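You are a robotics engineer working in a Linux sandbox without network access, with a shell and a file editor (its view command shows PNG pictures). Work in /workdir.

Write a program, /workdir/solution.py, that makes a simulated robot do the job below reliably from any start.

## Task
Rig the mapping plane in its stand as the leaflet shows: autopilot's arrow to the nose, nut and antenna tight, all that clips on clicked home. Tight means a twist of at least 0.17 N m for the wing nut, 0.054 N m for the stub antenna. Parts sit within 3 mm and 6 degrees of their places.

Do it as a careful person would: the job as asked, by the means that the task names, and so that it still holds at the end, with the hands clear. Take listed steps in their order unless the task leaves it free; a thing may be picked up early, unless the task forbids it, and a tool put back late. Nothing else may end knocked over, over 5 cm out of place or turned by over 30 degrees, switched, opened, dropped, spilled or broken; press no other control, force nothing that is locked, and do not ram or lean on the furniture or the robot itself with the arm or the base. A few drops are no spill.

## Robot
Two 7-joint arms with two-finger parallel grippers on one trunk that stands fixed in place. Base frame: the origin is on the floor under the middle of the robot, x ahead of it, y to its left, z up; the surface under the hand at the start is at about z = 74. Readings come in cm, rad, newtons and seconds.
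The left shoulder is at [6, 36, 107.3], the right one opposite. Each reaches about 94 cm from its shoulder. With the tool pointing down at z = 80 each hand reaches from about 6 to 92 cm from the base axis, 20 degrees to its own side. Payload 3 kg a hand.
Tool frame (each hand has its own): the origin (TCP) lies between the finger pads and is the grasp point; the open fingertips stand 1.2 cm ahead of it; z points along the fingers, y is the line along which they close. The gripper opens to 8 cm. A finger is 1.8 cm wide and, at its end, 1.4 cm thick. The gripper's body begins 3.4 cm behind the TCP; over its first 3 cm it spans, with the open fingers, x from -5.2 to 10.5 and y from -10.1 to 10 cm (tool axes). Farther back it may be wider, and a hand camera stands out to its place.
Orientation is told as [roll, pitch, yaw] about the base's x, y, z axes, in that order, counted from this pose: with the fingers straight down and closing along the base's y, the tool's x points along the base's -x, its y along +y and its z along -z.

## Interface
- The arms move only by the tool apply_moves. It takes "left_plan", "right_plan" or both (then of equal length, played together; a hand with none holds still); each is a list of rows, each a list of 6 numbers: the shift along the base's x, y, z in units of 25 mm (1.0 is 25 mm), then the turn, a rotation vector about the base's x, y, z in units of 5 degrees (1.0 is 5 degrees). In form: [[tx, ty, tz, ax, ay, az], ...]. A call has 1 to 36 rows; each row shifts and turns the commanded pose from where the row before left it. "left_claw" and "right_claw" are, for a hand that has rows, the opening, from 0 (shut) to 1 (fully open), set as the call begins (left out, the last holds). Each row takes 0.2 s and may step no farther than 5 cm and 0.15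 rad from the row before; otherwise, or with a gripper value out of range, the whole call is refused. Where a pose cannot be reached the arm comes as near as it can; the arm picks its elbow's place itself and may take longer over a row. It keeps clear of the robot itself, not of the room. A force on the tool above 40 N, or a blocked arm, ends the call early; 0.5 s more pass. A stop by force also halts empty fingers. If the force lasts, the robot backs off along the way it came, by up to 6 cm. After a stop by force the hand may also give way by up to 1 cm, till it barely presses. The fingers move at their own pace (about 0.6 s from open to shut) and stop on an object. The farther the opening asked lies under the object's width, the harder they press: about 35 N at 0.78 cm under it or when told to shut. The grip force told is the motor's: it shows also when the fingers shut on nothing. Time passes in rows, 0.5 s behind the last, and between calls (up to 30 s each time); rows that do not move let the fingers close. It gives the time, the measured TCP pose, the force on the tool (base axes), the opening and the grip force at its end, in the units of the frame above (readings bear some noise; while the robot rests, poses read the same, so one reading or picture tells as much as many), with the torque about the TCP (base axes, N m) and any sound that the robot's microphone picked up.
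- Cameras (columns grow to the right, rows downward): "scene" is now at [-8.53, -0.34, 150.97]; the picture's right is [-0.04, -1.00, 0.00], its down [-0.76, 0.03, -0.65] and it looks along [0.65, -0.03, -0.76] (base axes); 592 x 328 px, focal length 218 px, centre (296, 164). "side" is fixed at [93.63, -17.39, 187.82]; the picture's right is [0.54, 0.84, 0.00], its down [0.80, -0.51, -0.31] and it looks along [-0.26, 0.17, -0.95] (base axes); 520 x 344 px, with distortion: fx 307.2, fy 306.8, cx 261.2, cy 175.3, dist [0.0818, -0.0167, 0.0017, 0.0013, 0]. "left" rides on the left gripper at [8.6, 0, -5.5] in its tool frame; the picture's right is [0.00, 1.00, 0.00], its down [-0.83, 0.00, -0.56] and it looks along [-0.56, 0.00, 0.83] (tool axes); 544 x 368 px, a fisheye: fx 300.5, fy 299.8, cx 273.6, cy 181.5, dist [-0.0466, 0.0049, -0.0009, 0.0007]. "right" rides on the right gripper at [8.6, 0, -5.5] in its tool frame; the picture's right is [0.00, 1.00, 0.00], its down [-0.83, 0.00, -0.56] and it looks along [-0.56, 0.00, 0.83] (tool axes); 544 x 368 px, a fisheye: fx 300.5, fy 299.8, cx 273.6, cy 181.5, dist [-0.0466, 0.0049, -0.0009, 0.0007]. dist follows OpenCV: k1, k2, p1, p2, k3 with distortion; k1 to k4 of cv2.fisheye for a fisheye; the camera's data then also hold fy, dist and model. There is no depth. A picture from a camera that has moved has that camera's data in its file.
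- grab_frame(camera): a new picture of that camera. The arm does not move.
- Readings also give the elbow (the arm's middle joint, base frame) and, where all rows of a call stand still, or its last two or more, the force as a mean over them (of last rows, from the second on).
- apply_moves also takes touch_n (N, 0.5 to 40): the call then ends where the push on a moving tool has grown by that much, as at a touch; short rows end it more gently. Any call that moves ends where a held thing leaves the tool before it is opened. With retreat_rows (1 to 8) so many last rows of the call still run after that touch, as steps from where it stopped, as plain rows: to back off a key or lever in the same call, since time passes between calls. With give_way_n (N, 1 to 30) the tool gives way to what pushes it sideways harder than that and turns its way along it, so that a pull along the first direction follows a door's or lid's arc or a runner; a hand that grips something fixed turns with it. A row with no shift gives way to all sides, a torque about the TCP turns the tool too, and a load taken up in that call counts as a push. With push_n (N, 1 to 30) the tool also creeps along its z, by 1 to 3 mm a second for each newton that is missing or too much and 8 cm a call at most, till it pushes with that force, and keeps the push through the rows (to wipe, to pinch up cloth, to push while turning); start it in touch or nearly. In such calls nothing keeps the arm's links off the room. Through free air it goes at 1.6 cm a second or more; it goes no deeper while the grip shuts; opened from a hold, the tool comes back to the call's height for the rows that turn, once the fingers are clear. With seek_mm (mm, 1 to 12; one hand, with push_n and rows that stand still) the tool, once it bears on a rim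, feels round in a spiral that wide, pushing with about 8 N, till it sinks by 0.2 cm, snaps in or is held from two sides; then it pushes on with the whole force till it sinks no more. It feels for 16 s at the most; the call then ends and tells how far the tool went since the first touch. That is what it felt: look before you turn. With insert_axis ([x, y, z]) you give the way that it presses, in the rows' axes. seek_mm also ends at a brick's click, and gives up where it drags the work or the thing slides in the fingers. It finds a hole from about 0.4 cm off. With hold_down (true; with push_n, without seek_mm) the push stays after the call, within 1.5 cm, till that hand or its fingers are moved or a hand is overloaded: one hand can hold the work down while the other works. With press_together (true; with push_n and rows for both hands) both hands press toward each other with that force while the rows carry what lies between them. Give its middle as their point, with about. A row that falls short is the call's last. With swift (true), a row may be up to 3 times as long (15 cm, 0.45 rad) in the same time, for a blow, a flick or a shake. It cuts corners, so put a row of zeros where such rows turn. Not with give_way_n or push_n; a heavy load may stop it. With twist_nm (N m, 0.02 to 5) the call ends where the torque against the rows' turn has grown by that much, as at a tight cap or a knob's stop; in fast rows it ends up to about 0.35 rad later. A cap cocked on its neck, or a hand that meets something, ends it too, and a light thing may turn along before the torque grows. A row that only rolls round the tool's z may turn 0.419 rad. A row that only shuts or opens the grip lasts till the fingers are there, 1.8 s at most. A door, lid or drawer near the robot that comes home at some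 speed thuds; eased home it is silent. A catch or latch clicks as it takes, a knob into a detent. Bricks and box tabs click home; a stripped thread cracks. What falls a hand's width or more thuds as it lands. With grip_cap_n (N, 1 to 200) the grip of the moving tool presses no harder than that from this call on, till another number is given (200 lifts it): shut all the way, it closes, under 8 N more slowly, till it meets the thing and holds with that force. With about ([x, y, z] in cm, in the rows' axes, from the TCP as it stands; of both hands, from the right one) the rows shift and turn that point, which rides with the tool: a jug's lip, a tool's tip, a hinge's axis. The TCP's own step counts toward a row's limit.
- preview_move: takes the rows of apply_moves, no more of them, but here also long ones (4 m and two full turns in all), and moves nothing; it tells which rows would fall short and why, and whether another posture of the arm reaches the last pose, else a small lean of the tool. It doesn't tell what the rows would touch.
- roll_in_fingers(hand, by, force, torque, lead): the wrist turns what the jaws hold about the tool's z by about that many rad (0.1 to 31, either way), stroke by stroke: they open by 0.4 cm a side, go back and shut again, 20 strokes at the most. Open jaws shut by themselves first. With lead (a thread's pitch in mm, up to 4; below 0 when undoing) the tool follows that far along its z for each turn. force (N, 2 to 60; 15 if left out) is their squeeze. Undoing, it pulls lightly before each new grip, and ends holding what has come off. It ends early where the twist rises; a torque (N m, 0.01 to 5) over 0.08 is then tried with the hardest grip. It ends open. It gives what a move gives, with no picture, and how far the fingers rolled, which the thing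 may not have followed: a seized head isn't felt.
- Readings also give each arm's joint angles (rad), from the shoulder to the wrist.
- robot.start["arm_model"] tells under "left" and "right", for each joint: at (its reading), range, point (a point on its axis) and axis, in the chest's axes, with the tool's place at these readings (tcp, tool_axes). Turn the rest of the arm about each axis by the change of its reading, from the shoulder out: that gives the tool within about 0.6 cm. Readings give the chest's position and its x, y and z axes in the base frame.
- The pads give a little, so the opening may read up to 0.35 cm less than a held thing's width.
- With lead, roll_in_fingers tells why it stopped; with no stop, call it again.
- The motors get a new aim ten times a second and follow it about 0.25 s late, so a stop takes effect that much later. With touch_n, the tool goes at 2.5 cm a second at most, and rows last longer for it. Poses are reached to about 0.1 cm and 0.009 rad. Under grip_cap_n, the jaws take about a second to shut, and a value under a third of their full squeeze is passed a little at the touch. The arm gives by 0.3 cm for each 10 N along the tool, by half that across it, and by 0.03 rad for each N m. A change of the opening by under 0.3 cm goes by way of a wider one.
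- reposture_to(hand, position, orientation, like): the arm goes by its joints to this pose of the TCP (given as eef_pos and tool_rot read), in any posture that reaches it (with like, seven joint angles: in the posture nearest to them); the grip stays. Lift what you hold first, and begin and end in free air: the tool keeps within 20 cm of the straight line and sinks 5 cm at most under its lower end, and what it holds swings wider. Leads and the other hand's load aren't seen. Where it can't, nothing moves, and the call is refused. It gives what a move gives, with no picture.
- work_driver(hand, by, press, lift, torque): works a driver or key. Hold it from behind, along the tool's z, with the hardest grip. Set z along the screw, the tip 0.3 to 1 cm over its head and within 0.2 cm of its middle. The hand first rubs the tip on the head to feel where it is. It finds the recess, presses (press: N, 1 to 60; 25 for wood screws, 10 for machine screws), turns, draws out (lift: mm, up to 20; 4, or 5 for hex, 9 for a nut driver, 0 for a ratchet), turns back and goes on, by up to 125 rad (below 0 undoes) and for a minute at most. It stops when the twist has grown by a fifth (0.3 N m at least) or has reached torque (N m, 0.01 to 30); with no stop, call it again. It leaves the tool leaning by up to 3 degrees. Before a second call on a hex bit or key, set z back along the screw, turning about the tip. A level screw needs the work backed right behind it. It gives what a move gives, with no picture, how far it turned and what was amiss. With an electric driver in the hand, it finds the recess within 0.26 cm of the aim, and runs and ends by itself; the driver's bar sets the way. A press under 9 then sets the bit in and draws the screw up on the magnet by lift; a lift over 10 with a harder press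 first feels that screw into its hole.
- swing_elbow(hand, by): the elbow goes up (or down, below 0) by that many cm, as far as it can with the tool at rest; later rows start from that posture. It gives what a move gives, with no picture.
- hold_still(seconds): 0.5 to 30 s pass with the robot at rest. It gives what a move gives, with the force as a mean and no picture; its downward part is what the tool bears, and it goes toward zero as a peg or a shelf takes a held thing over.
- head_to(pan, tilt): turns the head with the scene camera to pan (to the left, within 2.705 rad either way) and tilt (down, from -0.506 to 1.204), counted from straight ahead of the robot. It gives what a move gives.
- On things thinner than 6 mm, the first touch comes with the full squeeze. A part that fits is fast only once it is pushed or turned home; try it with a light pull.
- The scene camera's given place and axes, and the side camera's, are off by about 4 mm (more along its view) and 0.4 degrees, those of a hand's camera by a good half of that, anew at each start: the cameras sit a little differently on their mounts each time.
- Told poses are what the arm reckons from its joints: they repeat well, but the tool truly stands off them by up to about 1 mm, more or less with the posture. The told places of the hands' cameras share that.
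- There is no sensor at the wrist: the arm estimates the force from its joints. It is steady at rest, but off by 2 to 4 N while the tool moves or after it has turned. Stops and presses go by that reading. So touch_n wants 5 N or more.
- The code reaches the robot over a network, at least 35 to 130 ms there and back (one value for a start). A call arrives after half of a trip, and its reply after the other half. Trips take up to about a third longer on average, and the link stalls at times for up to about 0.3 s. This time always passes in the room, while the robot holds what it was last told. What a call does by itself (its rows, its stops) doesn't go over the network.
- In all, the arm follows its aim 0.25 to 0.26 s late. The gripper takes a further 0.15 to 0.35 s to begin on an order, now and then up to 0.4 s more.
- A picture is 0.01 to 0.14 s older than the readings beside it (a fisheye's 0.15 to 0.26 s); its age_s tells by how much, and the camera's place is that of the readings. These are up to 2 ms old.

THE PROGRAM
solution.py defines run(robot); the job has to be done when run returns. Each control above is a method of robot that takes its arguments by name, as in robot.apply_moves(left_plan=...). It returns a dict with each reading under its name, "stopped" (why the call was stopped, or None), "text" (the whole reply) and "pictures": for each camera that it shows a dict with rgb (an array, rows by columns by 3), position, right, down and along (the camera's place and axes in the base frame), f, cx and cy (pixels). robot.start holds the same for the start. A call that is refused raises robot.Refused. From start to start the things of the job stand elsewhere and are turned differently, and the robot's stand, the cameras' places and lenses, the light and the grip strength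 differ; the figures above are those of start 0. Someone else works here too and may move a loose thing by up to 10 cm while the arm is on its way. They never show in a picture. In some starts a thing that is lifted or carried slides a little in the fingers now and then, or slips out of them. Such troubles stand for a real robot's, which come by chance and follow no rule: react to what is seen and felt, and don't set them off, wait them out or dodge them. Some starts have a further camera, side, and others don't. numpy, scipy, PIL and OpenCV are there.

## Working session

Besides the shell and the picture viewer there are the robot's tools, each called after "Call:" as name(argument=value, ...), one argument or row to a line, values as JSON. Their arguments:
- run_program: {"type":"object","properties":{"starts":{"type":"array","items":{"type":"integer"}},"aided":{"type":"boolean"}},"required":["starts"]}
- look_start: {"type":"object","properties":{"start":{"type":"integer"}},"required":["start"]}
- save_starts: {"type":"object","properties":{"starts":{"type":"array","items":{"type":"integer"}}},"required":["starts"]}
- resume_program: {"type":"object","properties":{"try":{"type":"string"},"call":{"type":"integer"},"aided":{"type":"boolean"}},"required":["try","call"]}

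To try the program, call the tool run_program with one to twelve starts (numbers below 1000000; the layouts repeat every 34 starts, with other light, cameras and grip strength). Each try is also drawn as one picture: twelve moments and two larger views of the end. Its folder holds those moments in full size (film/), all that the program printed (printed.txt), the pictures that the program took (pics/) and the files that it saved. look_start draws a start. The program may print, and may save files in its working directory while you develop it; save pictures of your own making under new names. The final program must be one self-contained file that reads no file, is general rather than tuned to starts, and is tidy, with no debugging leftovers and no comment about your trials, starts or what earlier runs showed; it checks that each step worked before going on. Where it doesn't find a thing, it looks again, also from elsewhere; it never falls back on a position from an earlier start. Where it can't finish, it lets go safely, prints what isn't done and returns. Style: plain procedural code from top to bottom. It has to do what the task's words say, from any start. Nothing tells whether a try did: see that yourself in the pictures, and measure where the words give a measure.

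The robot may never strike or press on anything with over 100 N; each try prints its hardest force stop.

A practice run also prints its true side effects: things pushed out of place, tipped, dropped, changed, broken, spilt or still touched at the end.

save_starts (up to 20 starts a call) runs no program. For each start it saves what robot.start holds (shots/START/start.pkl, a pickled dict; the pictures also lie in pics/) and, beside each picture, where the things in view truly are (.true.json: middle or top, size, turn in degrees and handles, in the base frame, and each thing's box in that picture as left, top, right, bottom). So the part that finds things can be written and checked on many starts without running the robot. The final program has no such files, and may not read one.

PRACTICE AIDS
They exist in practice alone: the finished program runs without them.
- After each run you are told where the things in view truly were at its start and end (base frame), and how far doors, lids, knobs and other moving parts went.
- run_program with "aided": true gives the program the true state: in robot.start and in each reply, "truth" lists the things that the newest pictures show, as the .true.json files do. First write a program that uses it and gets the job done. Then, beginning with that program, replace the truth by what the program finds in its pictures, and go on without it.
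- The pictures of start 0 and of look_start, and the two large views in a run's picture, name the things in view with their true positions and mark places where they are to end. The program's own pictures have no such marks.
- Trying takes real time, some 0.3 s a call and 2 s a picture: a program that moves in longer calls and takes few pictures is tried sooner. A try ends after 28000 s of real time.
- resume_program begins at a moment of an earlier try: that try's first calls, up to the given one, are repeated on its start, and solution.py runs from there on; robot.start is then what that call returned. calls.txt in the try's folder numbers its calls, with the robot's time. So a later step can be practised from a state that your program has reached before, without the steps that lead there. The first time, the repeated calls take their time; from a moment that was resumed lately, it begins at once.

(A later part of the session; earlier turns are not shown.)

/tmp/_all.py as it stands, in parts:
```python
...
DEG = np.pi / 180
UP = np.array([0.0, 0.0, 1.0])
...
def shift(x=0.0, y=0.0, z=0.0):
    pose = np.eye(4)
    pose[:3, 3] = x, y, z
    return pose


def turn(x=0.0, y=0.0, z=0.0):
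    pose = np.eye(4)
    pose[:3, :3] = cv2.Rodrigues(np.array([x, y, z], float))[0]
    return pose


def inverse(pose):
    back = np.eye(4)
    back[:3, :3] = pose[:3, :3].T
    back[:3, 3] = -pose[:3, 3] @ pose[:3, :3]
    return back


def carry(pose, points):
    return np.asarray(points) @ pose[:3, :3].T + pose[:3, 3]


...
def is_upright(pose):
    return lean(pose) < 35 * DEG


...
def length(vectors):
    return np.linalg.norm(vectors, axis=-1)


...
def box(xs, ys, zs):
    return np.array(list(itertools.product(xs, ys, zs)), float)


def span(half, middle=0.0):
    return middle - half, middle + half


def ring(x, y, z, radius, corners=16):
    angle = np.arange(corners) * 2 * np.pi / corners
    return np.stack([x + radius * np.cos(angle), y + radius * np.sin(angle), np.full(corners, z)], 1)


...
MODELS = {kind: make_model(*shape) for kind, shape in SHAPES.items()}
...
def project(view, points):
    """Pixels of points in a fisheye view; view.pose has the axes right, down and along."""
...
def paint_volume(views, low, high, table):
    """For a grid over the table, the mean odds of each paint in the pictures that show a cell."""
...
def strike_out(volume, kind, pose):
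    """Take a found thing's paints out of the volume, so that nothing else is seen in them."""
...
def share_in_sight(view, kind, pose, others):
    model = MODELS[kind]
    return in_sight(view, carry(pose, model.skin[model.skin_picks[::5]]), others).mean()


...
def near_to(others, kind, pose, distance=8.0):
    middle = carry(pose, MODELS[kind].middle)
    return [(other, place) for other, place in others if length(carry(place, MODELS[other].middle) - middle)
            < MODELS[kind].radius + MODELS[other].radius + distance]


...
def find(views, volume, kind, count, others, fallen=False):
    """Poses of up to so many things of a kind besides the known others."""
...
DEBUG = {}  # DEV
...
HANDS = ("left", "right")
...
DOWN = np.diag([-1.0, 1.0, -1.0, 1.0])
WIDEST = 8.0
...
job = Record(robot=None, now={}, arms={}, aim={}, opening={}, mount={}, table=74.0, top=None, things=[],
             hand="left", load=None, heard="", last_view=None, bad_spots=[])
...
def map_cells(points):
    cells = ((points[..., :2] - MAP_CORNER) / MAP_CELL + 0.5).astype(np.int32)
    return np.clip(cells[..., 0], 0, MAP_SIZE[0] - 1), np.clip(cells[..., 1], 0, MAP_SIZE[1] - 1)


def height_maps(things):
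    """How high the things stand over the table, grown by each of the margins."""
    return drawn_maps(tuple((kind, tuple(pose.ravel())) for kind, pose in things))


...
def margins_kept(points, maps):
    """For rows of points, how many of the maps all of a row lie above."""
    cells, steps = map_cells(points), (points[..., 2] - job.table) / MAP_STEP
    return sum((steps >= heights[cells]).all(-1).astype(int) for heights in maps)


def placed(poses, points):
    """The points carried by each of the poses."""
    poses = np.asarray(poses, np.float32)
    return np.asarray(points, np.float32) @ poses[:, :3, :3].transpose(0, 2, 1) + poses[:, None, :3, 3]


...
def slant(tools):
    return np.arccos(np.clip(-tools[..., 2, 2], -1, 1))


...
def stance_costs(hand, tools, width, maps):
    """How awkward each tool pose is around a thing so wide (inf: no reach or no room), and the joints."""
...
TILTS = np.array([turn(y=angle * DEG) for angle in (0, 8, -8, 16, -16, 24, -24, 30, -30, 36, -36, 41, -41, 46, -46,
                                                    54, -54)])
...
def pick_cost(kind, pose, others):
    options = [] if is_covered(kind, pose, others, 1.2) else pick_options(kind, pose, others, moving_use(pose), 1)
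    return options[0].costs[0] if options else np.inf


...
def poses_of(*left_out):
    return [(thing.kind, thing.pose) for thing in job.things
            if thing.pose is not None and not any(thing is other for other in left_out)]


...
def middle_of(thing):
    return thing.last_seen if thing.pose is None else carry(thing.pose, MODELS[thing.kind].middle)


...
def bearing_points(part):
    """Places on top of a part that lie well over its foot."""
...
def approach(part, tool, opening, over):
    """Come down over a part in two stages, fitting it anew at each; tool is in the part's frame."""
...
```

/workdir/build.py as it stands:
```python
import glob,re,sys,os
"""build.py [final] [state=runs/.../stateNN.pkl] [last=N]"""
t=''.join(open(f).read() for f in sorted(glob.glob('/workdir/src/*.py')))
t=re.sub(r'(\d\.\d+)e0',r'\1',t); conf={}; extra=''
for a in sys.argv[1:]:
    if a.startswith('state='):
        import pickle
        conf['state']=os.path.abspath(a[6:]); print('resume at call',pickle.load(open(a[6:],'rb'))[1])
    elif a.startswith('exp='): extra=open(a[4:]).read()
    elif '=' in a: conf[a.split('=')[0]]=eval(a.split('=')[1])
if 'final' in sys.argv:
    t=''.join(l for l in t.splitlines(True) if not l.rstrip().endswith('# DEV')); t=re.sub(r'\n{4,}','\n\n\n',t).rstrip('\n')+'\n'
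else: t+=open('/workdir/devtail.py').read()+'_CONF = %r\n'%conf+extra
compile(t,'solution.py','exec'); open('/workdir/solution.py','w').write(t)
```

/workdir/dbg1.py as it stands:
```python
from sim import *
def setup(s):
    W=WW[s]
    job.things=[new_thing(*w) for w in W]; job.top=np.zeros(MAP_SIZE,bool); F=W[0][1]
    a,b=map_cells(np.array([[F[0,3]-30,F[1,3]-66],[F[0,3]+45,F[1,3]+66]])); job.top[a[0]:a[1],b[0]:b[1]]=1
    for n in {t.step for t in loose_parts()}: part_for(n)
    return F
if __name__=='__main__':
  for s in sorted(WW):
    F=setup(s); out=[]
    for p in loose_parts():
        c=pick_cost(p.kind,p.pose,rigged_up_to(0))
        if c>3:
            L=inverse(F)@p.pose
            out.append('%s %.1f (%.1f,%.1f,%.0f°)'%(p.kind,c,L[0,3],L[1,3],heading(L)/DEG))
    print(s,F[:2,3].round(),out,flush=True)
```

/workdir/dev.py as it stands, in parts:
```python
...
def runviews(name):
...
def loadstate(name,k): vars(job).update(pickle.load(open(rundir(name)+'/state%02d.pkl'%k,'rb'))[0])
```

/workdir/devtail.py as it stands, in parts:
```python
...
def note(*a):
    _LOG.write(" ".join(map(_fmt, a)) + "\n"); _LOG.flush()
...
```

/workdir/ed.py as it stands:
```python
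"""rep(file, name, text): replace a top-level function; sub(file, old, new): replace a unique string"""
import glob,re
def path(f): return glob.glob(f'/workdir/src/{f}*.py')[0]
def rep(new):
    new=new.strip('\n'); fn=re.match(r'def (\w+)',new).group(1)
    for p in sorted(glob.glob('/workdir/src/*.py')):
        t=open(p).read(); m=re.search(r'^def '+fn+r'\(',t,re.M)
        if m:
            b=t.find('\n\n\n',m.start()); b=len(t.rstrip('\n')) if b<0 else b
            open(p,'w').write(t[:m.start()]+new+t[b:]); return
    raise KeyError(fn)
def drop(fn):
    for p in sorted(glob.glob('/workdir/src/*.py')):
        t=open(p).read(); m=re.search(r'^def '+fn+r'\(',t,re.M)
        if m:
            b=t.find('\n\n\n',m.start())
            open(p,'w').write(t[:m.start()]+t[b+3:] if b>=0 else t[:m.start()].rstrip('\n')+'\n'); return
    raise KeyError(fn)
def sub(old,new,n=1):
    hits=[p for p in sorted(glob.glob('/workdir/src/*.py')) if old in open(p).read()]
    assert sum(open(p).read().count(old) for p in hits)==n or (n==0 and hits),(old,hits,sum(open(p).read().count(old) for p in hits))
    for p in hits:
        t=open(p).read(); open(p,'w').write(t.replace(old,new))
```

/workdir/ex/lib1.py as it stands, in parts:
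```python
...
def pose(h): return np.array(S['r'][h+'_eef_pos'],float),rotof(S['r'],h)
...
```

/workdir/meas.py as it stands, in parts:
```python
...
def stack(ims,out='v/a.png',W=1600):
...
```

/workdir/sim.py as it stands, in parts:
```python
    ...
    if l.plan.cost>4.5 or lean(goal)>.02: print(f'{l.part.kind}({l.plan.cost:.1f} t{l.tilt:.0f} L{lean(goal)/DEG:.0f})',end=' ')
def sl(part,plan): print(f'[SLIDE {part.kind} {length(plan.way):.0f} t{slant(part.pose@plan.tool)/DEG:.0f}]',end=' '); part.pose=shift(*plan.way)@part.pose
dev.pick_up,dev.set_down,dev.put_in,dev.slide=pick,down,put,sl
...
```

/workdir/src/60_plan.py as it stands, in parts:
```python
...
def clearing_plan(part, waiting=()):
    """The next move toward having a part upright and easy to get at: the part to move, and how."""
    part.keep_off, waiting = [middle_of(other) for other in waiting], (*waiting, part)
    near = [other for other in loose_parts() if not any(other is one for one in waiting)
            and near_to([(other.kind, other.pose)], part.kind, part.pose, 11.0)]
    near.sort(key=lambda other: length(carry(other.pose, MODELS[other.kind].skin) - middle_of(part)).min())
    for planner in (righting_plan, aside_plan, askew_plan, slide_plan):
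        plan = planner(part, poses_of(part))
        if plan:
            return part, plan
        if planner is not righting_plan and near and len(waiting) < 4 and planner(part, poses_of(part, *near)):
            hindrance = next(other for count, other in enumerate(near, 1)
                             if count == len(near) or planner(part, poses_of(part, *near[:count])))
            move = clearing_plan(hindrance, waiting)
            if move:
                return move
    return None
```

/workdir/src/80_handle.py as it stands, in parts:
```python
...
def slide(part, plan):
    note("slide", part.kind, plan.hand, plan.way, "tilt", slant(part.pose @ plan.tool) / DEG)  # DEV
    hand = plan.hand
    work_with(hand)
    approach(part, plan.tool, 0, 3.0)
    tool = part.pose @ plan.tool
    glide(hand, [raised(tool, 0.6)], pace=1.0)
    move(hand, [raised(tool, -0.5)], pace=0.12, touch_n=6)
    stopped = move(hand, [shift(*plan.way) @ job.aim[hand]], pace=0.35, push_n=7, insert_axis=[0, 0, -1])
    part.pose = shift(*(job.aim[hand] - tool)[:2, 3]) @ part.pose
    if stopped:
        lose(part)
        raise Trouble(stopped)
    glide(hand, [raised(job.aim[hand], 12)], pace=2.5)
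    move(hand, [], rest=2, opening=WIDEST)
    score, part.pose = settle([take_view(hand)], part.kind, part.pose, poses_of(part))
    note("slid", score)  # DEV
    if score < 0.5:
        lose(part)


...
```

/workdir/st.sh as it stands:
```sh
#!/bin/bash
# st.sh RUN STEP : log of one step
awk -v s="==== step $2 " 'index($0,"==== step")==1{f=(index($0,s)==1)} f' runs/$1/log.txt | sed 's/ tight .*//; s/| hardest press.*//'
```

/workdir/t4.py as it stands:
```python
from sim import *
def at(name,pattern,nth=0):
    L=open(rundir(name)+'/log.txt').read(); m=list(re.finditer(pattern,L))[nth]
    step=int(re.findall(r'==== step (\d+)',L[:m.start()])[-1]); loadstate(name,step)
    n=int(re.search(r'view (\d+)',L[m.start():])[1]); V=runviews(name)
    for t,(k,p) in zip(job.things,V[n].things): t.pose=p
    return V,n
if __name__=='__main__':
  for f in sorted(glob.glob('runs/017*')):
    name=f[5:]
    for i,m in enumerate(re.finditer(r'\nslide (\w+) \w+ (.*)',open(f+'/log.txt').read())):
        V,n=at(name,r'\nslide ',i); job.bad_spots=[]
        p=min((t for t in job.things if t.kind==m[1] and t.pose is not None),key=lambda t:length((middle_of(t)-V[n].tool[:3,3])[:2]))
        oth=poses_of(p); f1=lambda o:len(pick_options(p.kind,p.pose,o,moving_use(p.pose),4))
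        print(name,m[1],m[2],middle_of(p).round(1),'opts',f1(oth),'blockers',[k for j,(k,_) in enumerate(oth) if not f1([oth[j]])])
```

```bash
cd /workdir && python - <<'E'
from ed import *
rep('''
def slide_plan(part, others, opening=0.0):
    """A way to slide a low or fallen part, under a fingertip, to where it can be gripped."""
    spots, turns = bearing_points(part), fingertip_poses(opening)
    if spots[:, 2].max() > job.table + 4 and is_upright(part.pose):
        return None
    maps, low = height_maps(others), height_maps([(kind, pose) for kind, pose in others if pose[2, 3] < job.table + 3])
    points, tools = np.repeat(spots, len(turns), 0), np.tile(turns, (len(spots), 1, 1))
    tools[:, :3, 3] += points
    first = np.array([stance_costs(hand, tools, opening, maps)[0] + 3 * slant(tools) for hand in HANDS])
    if first.min() == np.inf:
        return None
    outline, ways = carry(part.pose, MODELS[part.kind].skin[MODELS[part.kind].skin_picks]), []
    for way in np.vstack([ring(0, 0, 0, distance, 16) for distance in (2.0, 4.0, 6.5, 9.0, 13.0, 18.0)]):
        track = outline + 0.2 * UP + np.linspace(0.6 / length(way), 1, 15)[:, None, None] * way
        spare = margins_kept(track, low[:2])
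        if spare.all() and (np.diff(spare) >= 0).all() and spare[-1] == 2 and job.top[map_cells(track)].all():
            ways.append((pick_cost(part.kind, shift(*way) @ part.pose, others) + 0.012 * way @ way, way))
    plans = []
    for cost, way in sorted((pair for pair in ways if pair[0] < np.inf), key=lambda pair: pair[0])[:12]:
        ahead, astray, _ = ((points - middle_of(part)) @ turn(z=np.arctan2(way[1], way[0]))[:3, :3]).T
        costs = cost + first + np.abs(astray) + 0.5 * np.maximum(-ahead, 0)
        for hand, row in zip(HANDS, costs):
            best = np.argsort(row)[:min(300, np.isfinite(row).sum())]
            totals = row[best] + np.mean([stance_costs(hand, shift(*share * way) @ tools[best], opening, maps)[0]
                                          for share in np.linspace(0.125, 1, 8)], 0)
            plans += [Record(hand=hand, tool=inverse(part.pose) @ tools[k], opening=opening, way=way, cost=total)
                      for k, total in zip(best, totals) if total < np.inf]
    return min(plans, key=lambda plan: plan.cost, default=None)


def corner_plan(part, others):
    """A finger of the open hand gets farther into a corner than the shut pair."""
    return slide_plan(part, others, WIDEST)
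''')
sub('''def slide_plan(part, others, opening=0.0):''','''def fingertip_poses(opening):
    """Tool poses that set the lowest fingertip on the origin."""
    rises = (4, -4, 12, -12, 22, -22) if opening else (0, 12, -12, 22, -22)
    tools = np.vstack([turn(z=yaw * DEG) @ DOWN @ TILTS[:11] @ turn(x=rise * DEG)
                       for yaw in range(0, 360, 10) for rise in rises])
    tips = placed(tools, box(span(0.61), span(1.43 + opening / 2), [1.2]))
    bearing = tips[..., 2:] < tips[..., 2:].min(1, keepdims=True) + 0.01
    tools[:, :3, 3] = -(tips * bearing).sum(1) / bearing.sum(1)
    return tools


def slide_plan(part, others, opening=0.0):''')
sub("askew_plan, slide_plan):","askew_plan, slide_plan, corner_plan):")
sub("approach(part, plan.tool, 0, 3.0)","approach(part, plan.tool, plan.opening, 3.0)")
sub('note("slide", part.kind, plan.hand, plan.way,','note("slide", part.kind, plan.hand, plan.way, plan.opening,')
E
sed -i 's/{length(plan.way):.0f} t/{length(plan.way):.0f} o{plan.opening:.0f} t/' sim.py
(timeout 570 python t6.py 1 100 1 12 27 38 40 47 57 61 66 73 87 91 > /tmp/a.txt & timeout 570 python t6.py 2 100 3 4 10 15 31 34 37 48 56 61 63 71 85 > /tmp/b.txt; wait); cat /tmp/a.txt /tmp/b.txt
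```

```text
1 x0=55 antenna [-0. -0. -1.] [ 14. -10.] !!FAIL  0s
12 x0=65 antenna [0.  1.  0.1] [ 10. -10.] [SLIDE antenna 13 o0 t22] [antenna t17] [antenna t30]  3s
27 x0=65 fin [-0.9  0.   0.4] [-17.  10.] [SLIDE fin 6 o0 t0] [fin t30] L35 s49  14s
38 x0=71 winglet [-0.9  0.   0.5] [10. 18.] [SLIDE winglet 13 o0 t0] [winglet t16] L122 s16 [winglet t0] L52 s70  4s
40 x0=70 winglet [ 0.  -1.   0.1] [  7. -10.] !!FAIL  0s
47 x0=51 servo [1 0 0] [-6.  9.] [SLIDE servo 13 o8 t24] [servo t30]  1s
57 x0=70 fin [ 1.  0. -0.] [ 10. -16.] [SLIDE fin 13 o0 t8] [fin t0] L19 s69  3s
61 x0=70 antenna [ 0.  -1.   0.1] [ 17. -12.] [SLIDE antenna 18 o8 t32] [antenna t17] [antenna t30] antenna(2.9 t0 L1)  5s
66 x0=61 antenna [-0. -0. -1.] [-9. 10.] !!FAIL  0s
73 x0=70 winglet [ 0.  -1.   0.1] [ 9. 14.] [SLIDE winglet 13 o0 t8] [winglet t8] [winglet t30]  3s
87 x0=71 antenna [-0. -0. -1.] [11. -7.] !!FAIL  0s
91 x0=71 fin [ 1.  0. -0.] [-13.  10.] [SLIDE fin 9 o0 t0] [fin t8]  49s
bad 4
3 x0=65 antenna [0.  1.  0.1] [  7. -17.] [SLIDE antenna 13 o0 t16] [antenna t8] [antenna t30]  4s
4 x0=60 pod [ 0.5 -0.9 -0.2] [ 8. 19.] [SLIDE pod 13 o0 t8] [pod t38] L35 s40  3s
10 x0=61 fin [ 1.  0. -0.] [-17. -10.] [SLIDE fin 6 o0 t8] [fin t24]  14s
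15 x0=65 hatch [0 1 0] [18. 14.] [clamp t24] [SLIDE hatch 4 o0 t16] [hatch t8] [hatch t54]  105s
31 x0=61 fin [-0.9  0.   0.4] [ -8. -20.] [SLIDE fin 9 o0 t16] [fin t0] L49 s65  11s
34 x0=70 winglet [ 1.   0.  -0.1] [7. 8.] !!FAIL  1s
37 x0=71 antenna [ 0.  -1.   0.1] [21. 14.] !!FAIL  3s
48 x0=51 fin [-0.9  0.   0.4] [-10.  22.] [SLIDE fin 9 o0 t0] [fin t0] L49 s65  12s
56 x0=61 winglet [ 0.  -1.   0.1] [  8. -17.] [SLIDE winglet 13 o0 t32] [winglet t30]  4s
61 x0=55 antenna [-0. -0. -1.] [ 5. 17.] !!FAIL  0s
63 x0=55 antenna [0.  1.  0.1] [-12.  -6.] [SLIDE antenna 13 o8 t16] [antenna t46]  4s
71 x0=71 tailplane [-0. -0. -1.] [20. 19.] !!FAIL  13s
85 x0=65 winglet [ 1.   0.  -0.1] [21. -3.] [SLIDE winglet 18 o0 t23] [winglet t16] L82 s16 [winglet t16]  3s
bad 4
```

```bash
cd /workdir && python - <<'E'
from ed import *
sub('''    for way in np.vstack([ring(0, 0, 0, distance, 16) for distance in (2.0, 4.0, 6.5, 9.0, 13.0, 18.0)]):
        track = outline + 0.2 * UP + np.linspace(0.6 / length(way), 1, 15)[:, None, None] * way
        spare = margins_kept(track, low[:2])
        if spare.all() and (np.diff(spare) >= 0).all() and spare[-1] == 2 and job.top[map_cells(track)].all():
            ways.append((pick_cost(part.kind, shift(*way) @ part.pose, others) + 0.012 * way @ way, way))
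    plans = []
    for cost, way in sorted((pair for pair in ways if pair[0] < np.inf), key=lambda pair: pair[0])[:12]:
''','''    plans = []
    for cost, way in open_ways(part, others) if first.min() < np.inf else ():
''')
sub('''    if first.min() == np.inf:
        return None
    outline, ways = carry(part.pose, MODELS[part.kind].skin[MODELS[part.kind].skin_picks]), []
''','')
sub('''    maps, low = height_maps(others), height_maps([(kind, pose) for kind, pose in others if pose[2, 3] < job.table + 3])
    points, tools = np.repeat(spots, len(turns), 0), np.tile(turns, (len(spots), 1, 1))
''','''    maps, points, tools = height_maps(others), np.repeat(spots, len(turns), 0), np.tile(turns, (len(spots), 1, 1))
''')
sub('''def slide_plan(part, others, opening=0.0):''','''def open_ways(part, others):
    """The best few straight shifts over bare table after which the part can be gripped, with their costs."""
    low = height_maps([(kind, pose) for kind, pose in others if pose[2, 3] < job.table + 3])
    outline, ways = carry(part.pose, MODELS[part.kind].skin[MODELS[part.kind].skin_picks]), []
    for way in np.vstack([ring(0, 0, 0, distance, 16) for distance in (2.0, 4.0, 6.5, 9.0, 13.0, 18.0)]):
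        if length(way) > 10 and len(ways) > 11:
            break
        track = outline + 0.2 * UP + np.linspace(0.6 / length(way), 1, 15)[:, None, None] * way
        spare = margins_kept(track, low[:2])
        if spare.all() and (np.diff(spare) >= 0).all() and spare[-1] == 2 and job.top[map_cells(track)].all():
            cost = pick_cost(part.kind, shift(*way) @ part.pose, others) + 0.012 * way @ way
            if cost < np.inf:
                ways.append((cost, way))
    return sorted(ways, key=lambda pair: pair[0])[:12]


def slide_plan(part, others, opening=0.0):''')
E
cat exp5.py; python build.py state=runs/020_start70/state16.pkl
```

```text
_CONF['steps']=[[16,13,17,4,11],[13,14,16,8,12]][_START%2]
def would_be_shut_in(part, number): return False
_n={}
def put_in(step,part,plan):
    k=id(step); _n[k]=n=_n.get(k,0)+1
    if n>(2 if step.kind in('fin','winglet') and _START%2==0 or step.kind in ('pod','nut','gps') else 1):
        note('=== recovered',step.kind); part.seated=True; return
    pick_up(part,plan); h=job.hand; T=raised(job.aim[h],2+4*n)
    if step.kind in ('pod','nut','gps'):
        T=raised(T,6+(step.kind=='pod')*3); glide(h,[T]); g=free_places(part,SAME,1); g=min(g,key=lambda q:q[1]+9*(SIDE[h]*q[0][1,3]<15))[0]
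        T=shift(min(g[0,3],70),g[1,3],T[2,3])@DOWN; travel(h,T)
        T2=nudged(T,np.r_[0,0,0,0,-(1.9 if step.kind=='pod' else 1.5),0],T[:3,3]); move(h,[T2]); move(h,[],rest=4,opening=WIDEST); move(h,[T],rest=4,opening=0)
    else:
        move(h,[T@turn(x=.12*(-1)**n)]); move(h,[],rest=4,opening=WIDEST); move(h,[raised(T,3)]); move(h,[],rest=4,opening=0)
    raise Trouble('test drop')
resume at call 581
```

Call:
resume_program(
  try="020_start70",
  call=581,
)

```text
start 70: the program ran to its end; ended at 1833 s after 242 calls; force stops 1, the hardest at 40 N; side effects: none; picture: runs/021_start70/film.png
truly, at the start (base frame, cm): plane battery middle [57.9, 14.0, 75.7], turned 76.0 degrees; mapping camera middle [54.5, 6.6, 75.7], turned 131.0 degrees; autopilot middle [42.3, 29.2, 75.6], turned -15.0 degrees; red-banded wing middle [53.1, -49.4, 76.3], turned 17.0 degrees; wing servo middle [70.8, -11.8, 75.4], turned 129.0 degrees; green-banded wing middle [82.2, 34.0, 76.2], turned 168.0 degrees; wing servo middle [57.8, 44.1, 75.4], turned -16.0 degrees; wing clamp middle [84.5, 14.0, 74.4], turned 0.0 degrees; tailplane middle [83.7, -40.3, 74.4], turned 81.0 degrees; bay hatch middle [70.9, 11.9, 75.6], turned -176.0 degrees; gps puck middle [57.3, 25.3, 74.7], turned 139.0 degrees; wing nut middle [77.6, 32.7, 74.8], turned 50.0 degrees; tail fin middle [84.7, -11.4, 78.1], turned 89.0 degrees; stub antenna middle [62.4, -24.1, 77.0], turned 135.0 degrees; motor pod middle [49.9, -16.6, 75.7], turned 11.0 degrees; motor pod middle [48.2, -31.5, 75.7], turned -90.0 degrees
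truly, at the end (base frame, cm): plane battery middle [49.7, -5.0, 80.1], turned 90.0 degrees; mapping camera middle [54.5, -5.0, 80.1], turned 90.0 degrees; autopilot middle [58.1, -5.0, 80.0], turned -90.0 degrees; red-banded wing middle [65.4, -19.3, 83.7], turned -90.0 degrees; wing servo middle [64.9, -21.5, 85.3], turned 90.0 degrees; green-banded wing middle [65.4, 9.2, 83.7], turned -90.0 degrees; wing servo middle [64.8, 11.5, 85.3], turned -90.0 degrees; wing clamp middle [65.4, -5.0, 84.2], turned 90.0 degrees; tailplane middle [81.4, -5.0, 82.4], turned -90.0 degrees; bay hatch middle [53.4, -5.0, 81.9], turned 90.0 degrees; gps puck middle [53.4, -5.0, 83.4], turned 131.0 degrees; wing nut middle [65.4, -5.0, 85.3], turned -7.0 degrees; tail fin middle [81.7, -5.0, 86.9], turned -91.0 degrees; stub antenna middle [73.2, -5.0, 85.8], turned -163.0 degrees; motor pod middle [63.1, 4.2, 85.6], turned -90.0 degrees; motor pod middle [63.1, -14.2, 85.6], turned -90.0 degrees
The plane is rigged.
```

```bash
cd /workdir && ./st.sh 021_start70 16 | grep -v -E "^  view|joints off|reposture|claw=1.0" | cut -c1-170 | grep -v -E "^  #[0-9]+ [0-9]+s [lr] [0-9]+ \[" | head -120
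```

```text
==== step 16 fin call 581 cpu 1 real 0
slide fin right [-4.97 12.01 0.00] 0.00 tilt 0.00
  #582 1177s r 12 claw=0.0 [51.64 5.82 92.14] F [1.2 -1.9 -0.9] w 0.00 G19
refit fin [-0.02 -0.09 -0.11] [-1.37 0.36 0.01] 0.87 seen 1.00
refit fin [-0.00 0.02 0.00] [0.05 0.14 0.08] 0.81 seen 1.00
  #587 1183s r 10 touch_n=6 [51.74 5.88 80.21] F [-1.6 -0.7 -0.2] w 0.00 G19 | row 8 (right): touch
  #588 1190s r 36 push_n=7 [47.16 17.24 75.26] F [1.2 -6.1 6.6] w 0.00 G19
  #589 1192s r 2 push_n=7 [46.85 17.85 75.25] F [0.6 -6.2 6.8] w 0.00 G19
mended [-0.20 0.10 -0.34] [0.10 -0.06 -0.06]
slid 0.00
looked for fin 0 (0.78 0.73) [50.60 7.36 75.14]
examined fin 0.74 [46.62 6.94 74.75] up [-0.00 1.00 -0.09] ((0.74 95) (0.19 95) (0.11 87) (0.10 94) (0.09 94) (0.09 114) (0.07 95) (0.05 95) (0.04 95) (0.04 0) (0.04 94) 
slide fin left [1.53 3.70 0.00] 0.00 tilt 8.00
  #614 1266s l 16 claw=0.0 [46.02 7.12 88.36] F [-0.6 -0.1 0.0] w 0.00 G19
refit fin [0.04 -0.05 0.04] [-0.07 -0.03 0.19] 0.83 seen 1.00
refit fin [-0.05 0.09 -0.00] [-0.26 -0.06 0.12] 0.82 seen 1.00
  #620 1273s l 10 touch_n=6 [45.95 7.14 76.43] F [-0.2 -0.5 -0.5] w 0.00 G18 | row 9 (left): touch
  #621 1275s l 12 push_n=7 [46.49 8.47 76.48] F [0.7 -2.2 -1.7] w 0.02 G0 | row 7 (left): the force on the tool passed its limit at 40 N (the readings are from after the 
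TROUBLE stopped in row 7 (left hand): the force on the tool passed its limit at 40 N (the readings are from after the stop); the commanded pose is now the measured one
  #622 1276s l 2 grip_cap_n=200 claw=0.08 [46.49 8.49 76.44] F [-2.6 -0.2 -1.1] w 0.59 G0
looked for fin 0 (0.88 0.82 0.00) [68.75 -9.14 76.38]
examined fin 0.06 [64.00 -9.48 76.40] up [-1.00 0.00 0.05] ((0.06 87) (0.02 0) (0.02 0) (0.02 0) (0.01 114) (0.01 95) (0.01 0) (0.00 114) (0.00 95) (0.00 95) (-0.00 114) 
looked for fin 0.80 (0.87 0.78 0.13) [68.09 -8.78 77.54]
examined fin 0.03 [66.94 -9.03 79.28] up [0.03 0.19 0.98] ((0.01 87) (0.01 0) (0.01 0) (0.01 95) (0.01 0) (0.01 0) (0.00 95) (-0.00 95) (-0.01 95) (-0.01 95) (-0.01 95) (
looked for fin 2.20 (0.89 0.47 0.22) [66.77 -8.25 78.94]
examined fin 0.11 [62.93 -7.71 77.47] up [0.92 0.08 -0.38] ((0.02 1) (0.02 95) (0.02 114) (0.02 94) (0.02 87) (0.02 0) (0.02 0) (0.02 87) (0.00 95) (0.00 0) (-0.00 114) (
looked for fin 4.40 (0.64 0.47 0.40) [70.92 26.73 79.39]
examined fin 0.00 [73.47 29.47 82.43] up [-0.00 0.00 1.00] ((0.00 0) (0.00 0) (0.00 0) (0.00 0) (-0.02 87) (-0.02 95) (-0.02 95) (-0.02 87) (-0.02 114) (-0.02 95) (-0.02 
looked for fin 6.10 (0.91 0.58 0.33) [67.34 24.83 79.92]
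examined fin 0.02 [67.25 24.38 83.28] up [0.00 -0.00 1.00] ((0.02 0) (0.02 1) (0.01 0) (0.01 0) (-0.01 87) (-0.01 95) (-0.01 95) (-0.01 95) (-0.02 95) (-0.02 87) (-0.02 1
looked for fin 8.40 (0.86 0.79 0.72) [67.42 24.59 80.50]
examined fin 0.02 [67.17 23.93 84.23] up [0.00 0.00 1.00] ((0.02 0) (0.02 1) (0.02 0) (0.01 0) (0.01 87) (-0.00 87) (-0.00 114) (-0.01 114) (-0.01 114) (-0.01 95) (-0.01 
looked for fin 9.80 (0.72 0.40 0.34) [65.25 22.12 83.47]
examined fin 0.15 [63.80 21.56 86.76] up [0.43 0.05 0.90] ((0.04 114) (0.01 94) (0.01 94) (0.01 114))
looked for fin 0 (0.11 0.10 0.08) False
looked for fin 0 (0.73) [51.20 8.06 75.08]
examined fin 0.71 [47.18 7.58 74.78] up [-0.01 1.00 -0.09] ((0.71 95) (0.19 95) (0.10 87) (0.10 94) (0.09 114) (0.09 94) (0.06 95) (0.05 94) (0.04 0) (0.04 94) (0.04 0) (
slide fin right [-2.83 2.83 0.00] 0.00 tilt 0.00
  #726 1569s r 19 claw=0.0 [47.58 7.13 88.50] F [-2.2 -4.6 -2.4] w 0.00 G19
refit fin [-0.02 0.06 0.00] [0.10 -0.01 -0.51] 0.90 seen 1.00
refit fin [-0.01 -0.03 -0.03] [0.25 -0.07 0.00] 0.74 seen 1.00
  #732 1576s r 10 touch_n=6 [47.60 7.14 76.37] F [0.8 0.6 0.4] w 0.00 G18 | row 10 (right): touch
  #733 1579s r 12 push_n=7 [44.74 10.13 76.20] F [4.8 0.5 6.5] w 0.00 G18
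slid 0.02
mended [0.04 -0.13 -0.31] [0.21 0.19 0.23]
looked for fin 0 (0.83 0.75 0.75) [49.95 9.64 75.12]
examined fin 0.74 [45.95 9.36 74.77] up [-0.01 1.00 -0.09] ((0.74 95) (0.19 95) (0.10 94) (0.10 87) (0.09 94) (0.09 114) (0.07 95) (0.05 95) (0.04 95) (0.04 95) (0.04 0) 
pick fin right cost 7.11 [0.00 0.00 1.45] w 4.80  tilt 41.00 to [82.20 -36.03 74.30] lean 95.13 19.49
  #753 1627s r 17 claw=0.77 [48.19 9.50 87.69] F [-0.6 -0.6 -1.1] w 6.19 G0
refit fin [0.05 0.13 0.06] [-0.00 0.05 0.22] 0.91 seen 1.00
refit fin [0.02 -0.05 0.09] [-0.02 0.20 -0.02] 0.83 seen 1.00
  #757 1630s r 6 touch_n=10 [48.28 9.58 75.86] F [1.1 0.0 2.2] w 6.19 G0
  #758 1632s r 2 claw=0.0 [48.24 9.61 75.86] F [1.4 -0.1 1.7] w 4.75 G24
in hand fin wide [0.01 -0.03 0.02] [-0.58 -0.85 -0.29] 0.78
set down share 0 leaning 19.49 unsure True
  #763 1643s r 9 touch_n=8 [82.17 -36.22 76.90] F [2.5 -0.4 -0.9] w 4.75 G24
  #764 1645s r 10 touch_n=6 [82.20 -36.23 76.28] F [-0.9 -0.6 -0.4] w 4.75 G24 | row 8 (right): touch
  #765 1647s r 2 grip_cap_n=3 claw=0.0 [82.20 -36.21 76.28] F [-1.3 -0.4 -1.0] w 4.79 G3
  #767 1651s r 2 grip_cap_n=200 claw=0.79 [82.09 -36.79 75.98] F [-1.3 -1.7 -0.7] w 6.38 G0
refit fin [-0.03 -0.08 0.15] [0.09 -0.31 0.35] 0.85 seen 1.00
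examined fin 0.73 [81.89 -36.10 78.12] up [-0.00 -0.00 1.00] ((0.73 0) (0.34 0) (0.10 87) (0.10 87) (0.08 114) (0.05 114) (0.03 0) (0.03 0) (0.02 95) (0.02 94) (0.01 95) 
pick fin right cost 1.06 [0.70 0.00 5.45] w 0.60  tilt 8.00 to [81.43 -5.13 82.73] lean 0.27 0.14
  #781 1684s r 16 claw=0.25 [81.49 -36.03 92.00] F [-1.8 2.4 0.8] w 2.01 G0
refit fin [0.04 -0.02 0.00] [-0.01 0.08 0.11] 0.76 seen 1.00
refit fin [-0.01 -0.01 -0.03] [-0.14 0.09 -0.08] 0.65 seen 1.00
  #785 1689s r 10 touch_n=10 [81.53 -36.06 79.98] F [1.3 -1.5 -0.2] w 2.01 G0
  #786 1690s r 2 claw=0.0 [81.53 -36.07 79.99] F [0.8 -1.2 0.2] w 0.57 G24
in hand fin wide [0.03 -0.01 0.02] [0.13 -0.08 0.40] 0.70
refit fuselage [-0.04 0.14 -0.02] [0.00 0.01 -0.05] 0.71 seen 0.25
in hand fin wide [0.06 0.00 0.02] [0.16 -0.75 0.19] 0.72
refit fuselage [-0.04 0.01 -0.03] [0.00 0.01 -0.05] 0.68 seen 0.25
miss [0.04 -0.07 -0.11] [0.13 0.06 0.11]
above [-0.02 0.07 1.52]
  #794 1706s r 15 touch_n=6 [82.04 -5.03 88.78] F [0.0 -0.3 1.7] w 0.57 G24 | heard: snap row 13 (right): touch
touch [0.07 -0.02 0.16]
  #797 1710s r 2 grip_cap_n=200 claw=0.17 [81.92 -5.02 88.82] F [-0.3 1.6 1.1] w 1.37 G0
refit fuselage [-0.12 0.04 0.00] [0.00 -0.00 -0.03] 0.52 seen 0.21
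sits [0.18 -0.01 0.16] [0.28 -1.68 -0.34] (0.77 0.69) heard: snap
```

```bash
cd /workdir && cat t5.py; sed -n 36,75p src/30_edges.py; grep -n -E "looked for|  view" runs/021_start70/log.txt | head -30 | tr '\n' ' ' | cut -c1-900
```

```text
from t4 import *
ims=[]
for a in sys.argv[1:]:
    name,step,kind,nth=a.split(',')
    L=open(rundir(name)+'/log.txt').read(); i0=L.index('==== step %s '%step)
    m=list(re.finditer('TROUBLE',L[i0:]))[int(nth)]; n=int(re.search(r'view (\d+)',L[i0+m.start():])[1])
    loadstate(name,int(step)); V=runviews(name); views=[V[n+k] for k in range(3)]
    for t,(k,p) in zip(job.things,V[n].things): t.pose=p
    place=np.mean([v.pose[:3,3] for v in views],0)
    for downs in ([1],):
        t=time.time(); volume=paint_volume(views,place[:2]-30,place[:2]+30,job.table)
        for k,p in poses_of(): strike_out(volume,k,p)
        P=find(views,volume,kind,1,poses_of(),downs)
        print(a,len(downs),DEBUG[kind][:3],[(carry(p,MODELS[kind].middle).round(1),p[2,:3].round(2)) for p in P],'%.0fs'%(time.time()-t))
def finger_poses(opening):
    return [shift(y=opening / 2), turn(z=np.pi) @ shift(y=opening / 2)]


def in_sight(view, points, others, border=4):
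    """Which points are in the picture, with neither the gripper nor one of the other things before them."""
    x, _, z = ((points - view.pose[:3, 3]) @ view.tool[:3, :3]).T
    seen = in_picture(view, project(view, points), border) & (z > -0.35 * x)
    fingers = [("finger", view.tool @ pose) for pose in view.fingers]
    for kind, pose in fingers + view.load + list(others):
        seen[seen] = ~hidden_by(MODELS[kind], pose, points[seen], view.pose[:3, 3], 0.07 * (kind == "finger") - 0.02)
    return seen


# ---------------------------------------------------------------- colours

# A row of weights for each paint, and a last one for the room. They apply to the
# terms up to second order of brightness and two hues, taken against the table's colour.
PAINTS = np.array([
    [6.1, 3.0, -10.4, -4.3, -1.1, -1.6, 1.8, 0.4, -7.1, -1.5],
    [1.1, 2.4, 4.0, -7.6, 1.0, -0.1, 2.0, -5.1, 0.2, -7.1],
    [0.8, -4.6, 2.0, 7.3, -0.6, 1.7, 1.4, 1.3, -4.4, 1.4],
    [1.1, -2.8, -0.8, 5.2, 2.0, -0.3, 0.3, 2.1, -1.5, 3.1],
    [1.3, -1.0, -1.7, -10.8, 0.1, -0.7, -0.3, -4.4, -3.9, -1.5],
    [-3.8, -2.1, 3.7, -0.2, -1.7, 0.1, 0.7, 2.7, 0.2, 2.6],
    [-4.7, -0.3, 2.6, 2.1, 0.6, 0.5, -0.6, 6.0, 2.5, -1.9],
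    [1.0, 2.8, -4.7, -12.5, -0.6, 0.3, -3.4, -5.9, 3.5, 1.4],
    [0.4, 2.1, -2.3, 12.7, 1.9, -0.6, -1.2, 1.7, 0.2, 2.9],
    [-3.4, -0.1, 2.5, 7.9, 1.9, 2.8, -2.2, 2.7, 8.0, 4.9],
    [0.1, 0.6, 5.0, 0.2, -3.5, -2.1, 1.4, -1.4, 2.2, -4.3]])


def table_colour(image):
    """The colour of the teal table in a picture, as the measure of its light and colour cast."""
    pixels = cv2.resize(image, None, fx=0.25, fy=0.25, interpolation=cv2.INTER_AREA).reshape(-1, 3) + 1.0
    red, green, blue = np.log(pixels).T
    teal = (green > 3.8) & (np.abs(blue - green - 0.03) < 0.22) & (np.abs(green - red - 0.42) < 0.23)
    return np.median(pixels[teal], 0) if teal.sum() > 200 else np.median(pixels, 0) * [0.6, 0.85, 0.85]


4:  view 1 7:  view 2 18:  view 3 23:  view 4 27:  view 5 29:  view 6 30:looked for fin 0 (0.78 0.73) [50.60 7.36 75.14] 34:  view 7 36:  view 8 40:  view 9 42:  view 10 49:  view 11 52:  view 12 61:  view 13 63:  view 14 65:  view 15 66:looked for fin 0 (0.88 0.82 0.00) [68.75 -9.14 76.38] 71:  view 16 73:  view 17 77:  view 18 82:  view 19 84:looked for fin 0.80 (0.87 0.78 0.13) [68.09 -8.78 77.54] 86:  view 20 90:  view 21 92:  view 22 94:  view 23 96:looked for fin 2.20 (0.89 0.47 0.22) [66.77 -8.25 78.94] 100:  view 24 104:  view 25 106:  view 26 
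```

```bash
cd /workdir && cat > /tmp/t.py <<'E'
import sys; sys.path.insert(0,'/workdir')
from t4 import *
ims=[]
for name,ns in (('021_start70',(13,14,15)),('020_start70',(168,169,170))):
    loadstate('020_start70',16); V=runviews(name); views=[V[k] for k in ns]
    for t,(k,p) in zip(job.things,V[ns[0]].things): t.pose=p
    place=np.array([47,8.]) if name[2]=='1' else np.array([52.8,2.4])
    volume=paint_volume(views,place[:2]-30,place[:2]+30,job.table)
    for k,p in poses_of(): strike_out(volume,k,p)
    P=find(views,volume,'fin',1,poses_of(),True); print(DEBUG['fin'],P[0][:3].round(1))
    print([share_in_sight(v,'fin',P[0],poses_of()) for v in views],[share_in_sight(v,'fin',P[0],near_to(poses_of(),'fin',P[0])) for v in views])
    for v in views:
        im=v.image.copy()
        for p in project(v,carry(P[0],MODELS['fin'].edge_points)): cv2.circle(im,tuple(int(a) for a in p),0,(0,255,0))
        c=project(v,carry(P[0],MODELS['fin'].middle)[None])[0]; x0=int(np.clip(c[0]-80,0,384)); y0=int(np.clip(c[1]-60,0,248))
        ims.append(cv2.resize(im[y0:y0+120,x0:x0+160],None,fx=2,fy=2))
stack(ims)
E
python /tmp/t.py
```

```text
[0.88, 0.82, 0.0] [[-0.   0.1 -1.  68.8]
 [-0.  -1.  -0.1 -9.2]
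 [-1.   0.   0.  76.4]]
[np.float64(0.0), np.float64(0.0), np.float64(0.02857142857142857)] [np.float64(0.0), np.float64(0.0), np.float64(0.02857142857142857)]
[0.6, 0.45, 0.14, 0.1, 0.1, 0.04, 0.03, 0.02, 0.01, 0.0, 0.0, 0.0, 0.0, 0.0] [[ 0.   1.   0.2 52.1]
 [-0.1  0.2 -1.   6.3]
 [-1.   0.   0.1 76.5]]
[np.float64(1.0), np.float64(1.0), np.float64(0.9285714285714286)] [np.float64(1.0), np.float64(1.0), np.float64(0.9285714285714286)]
```

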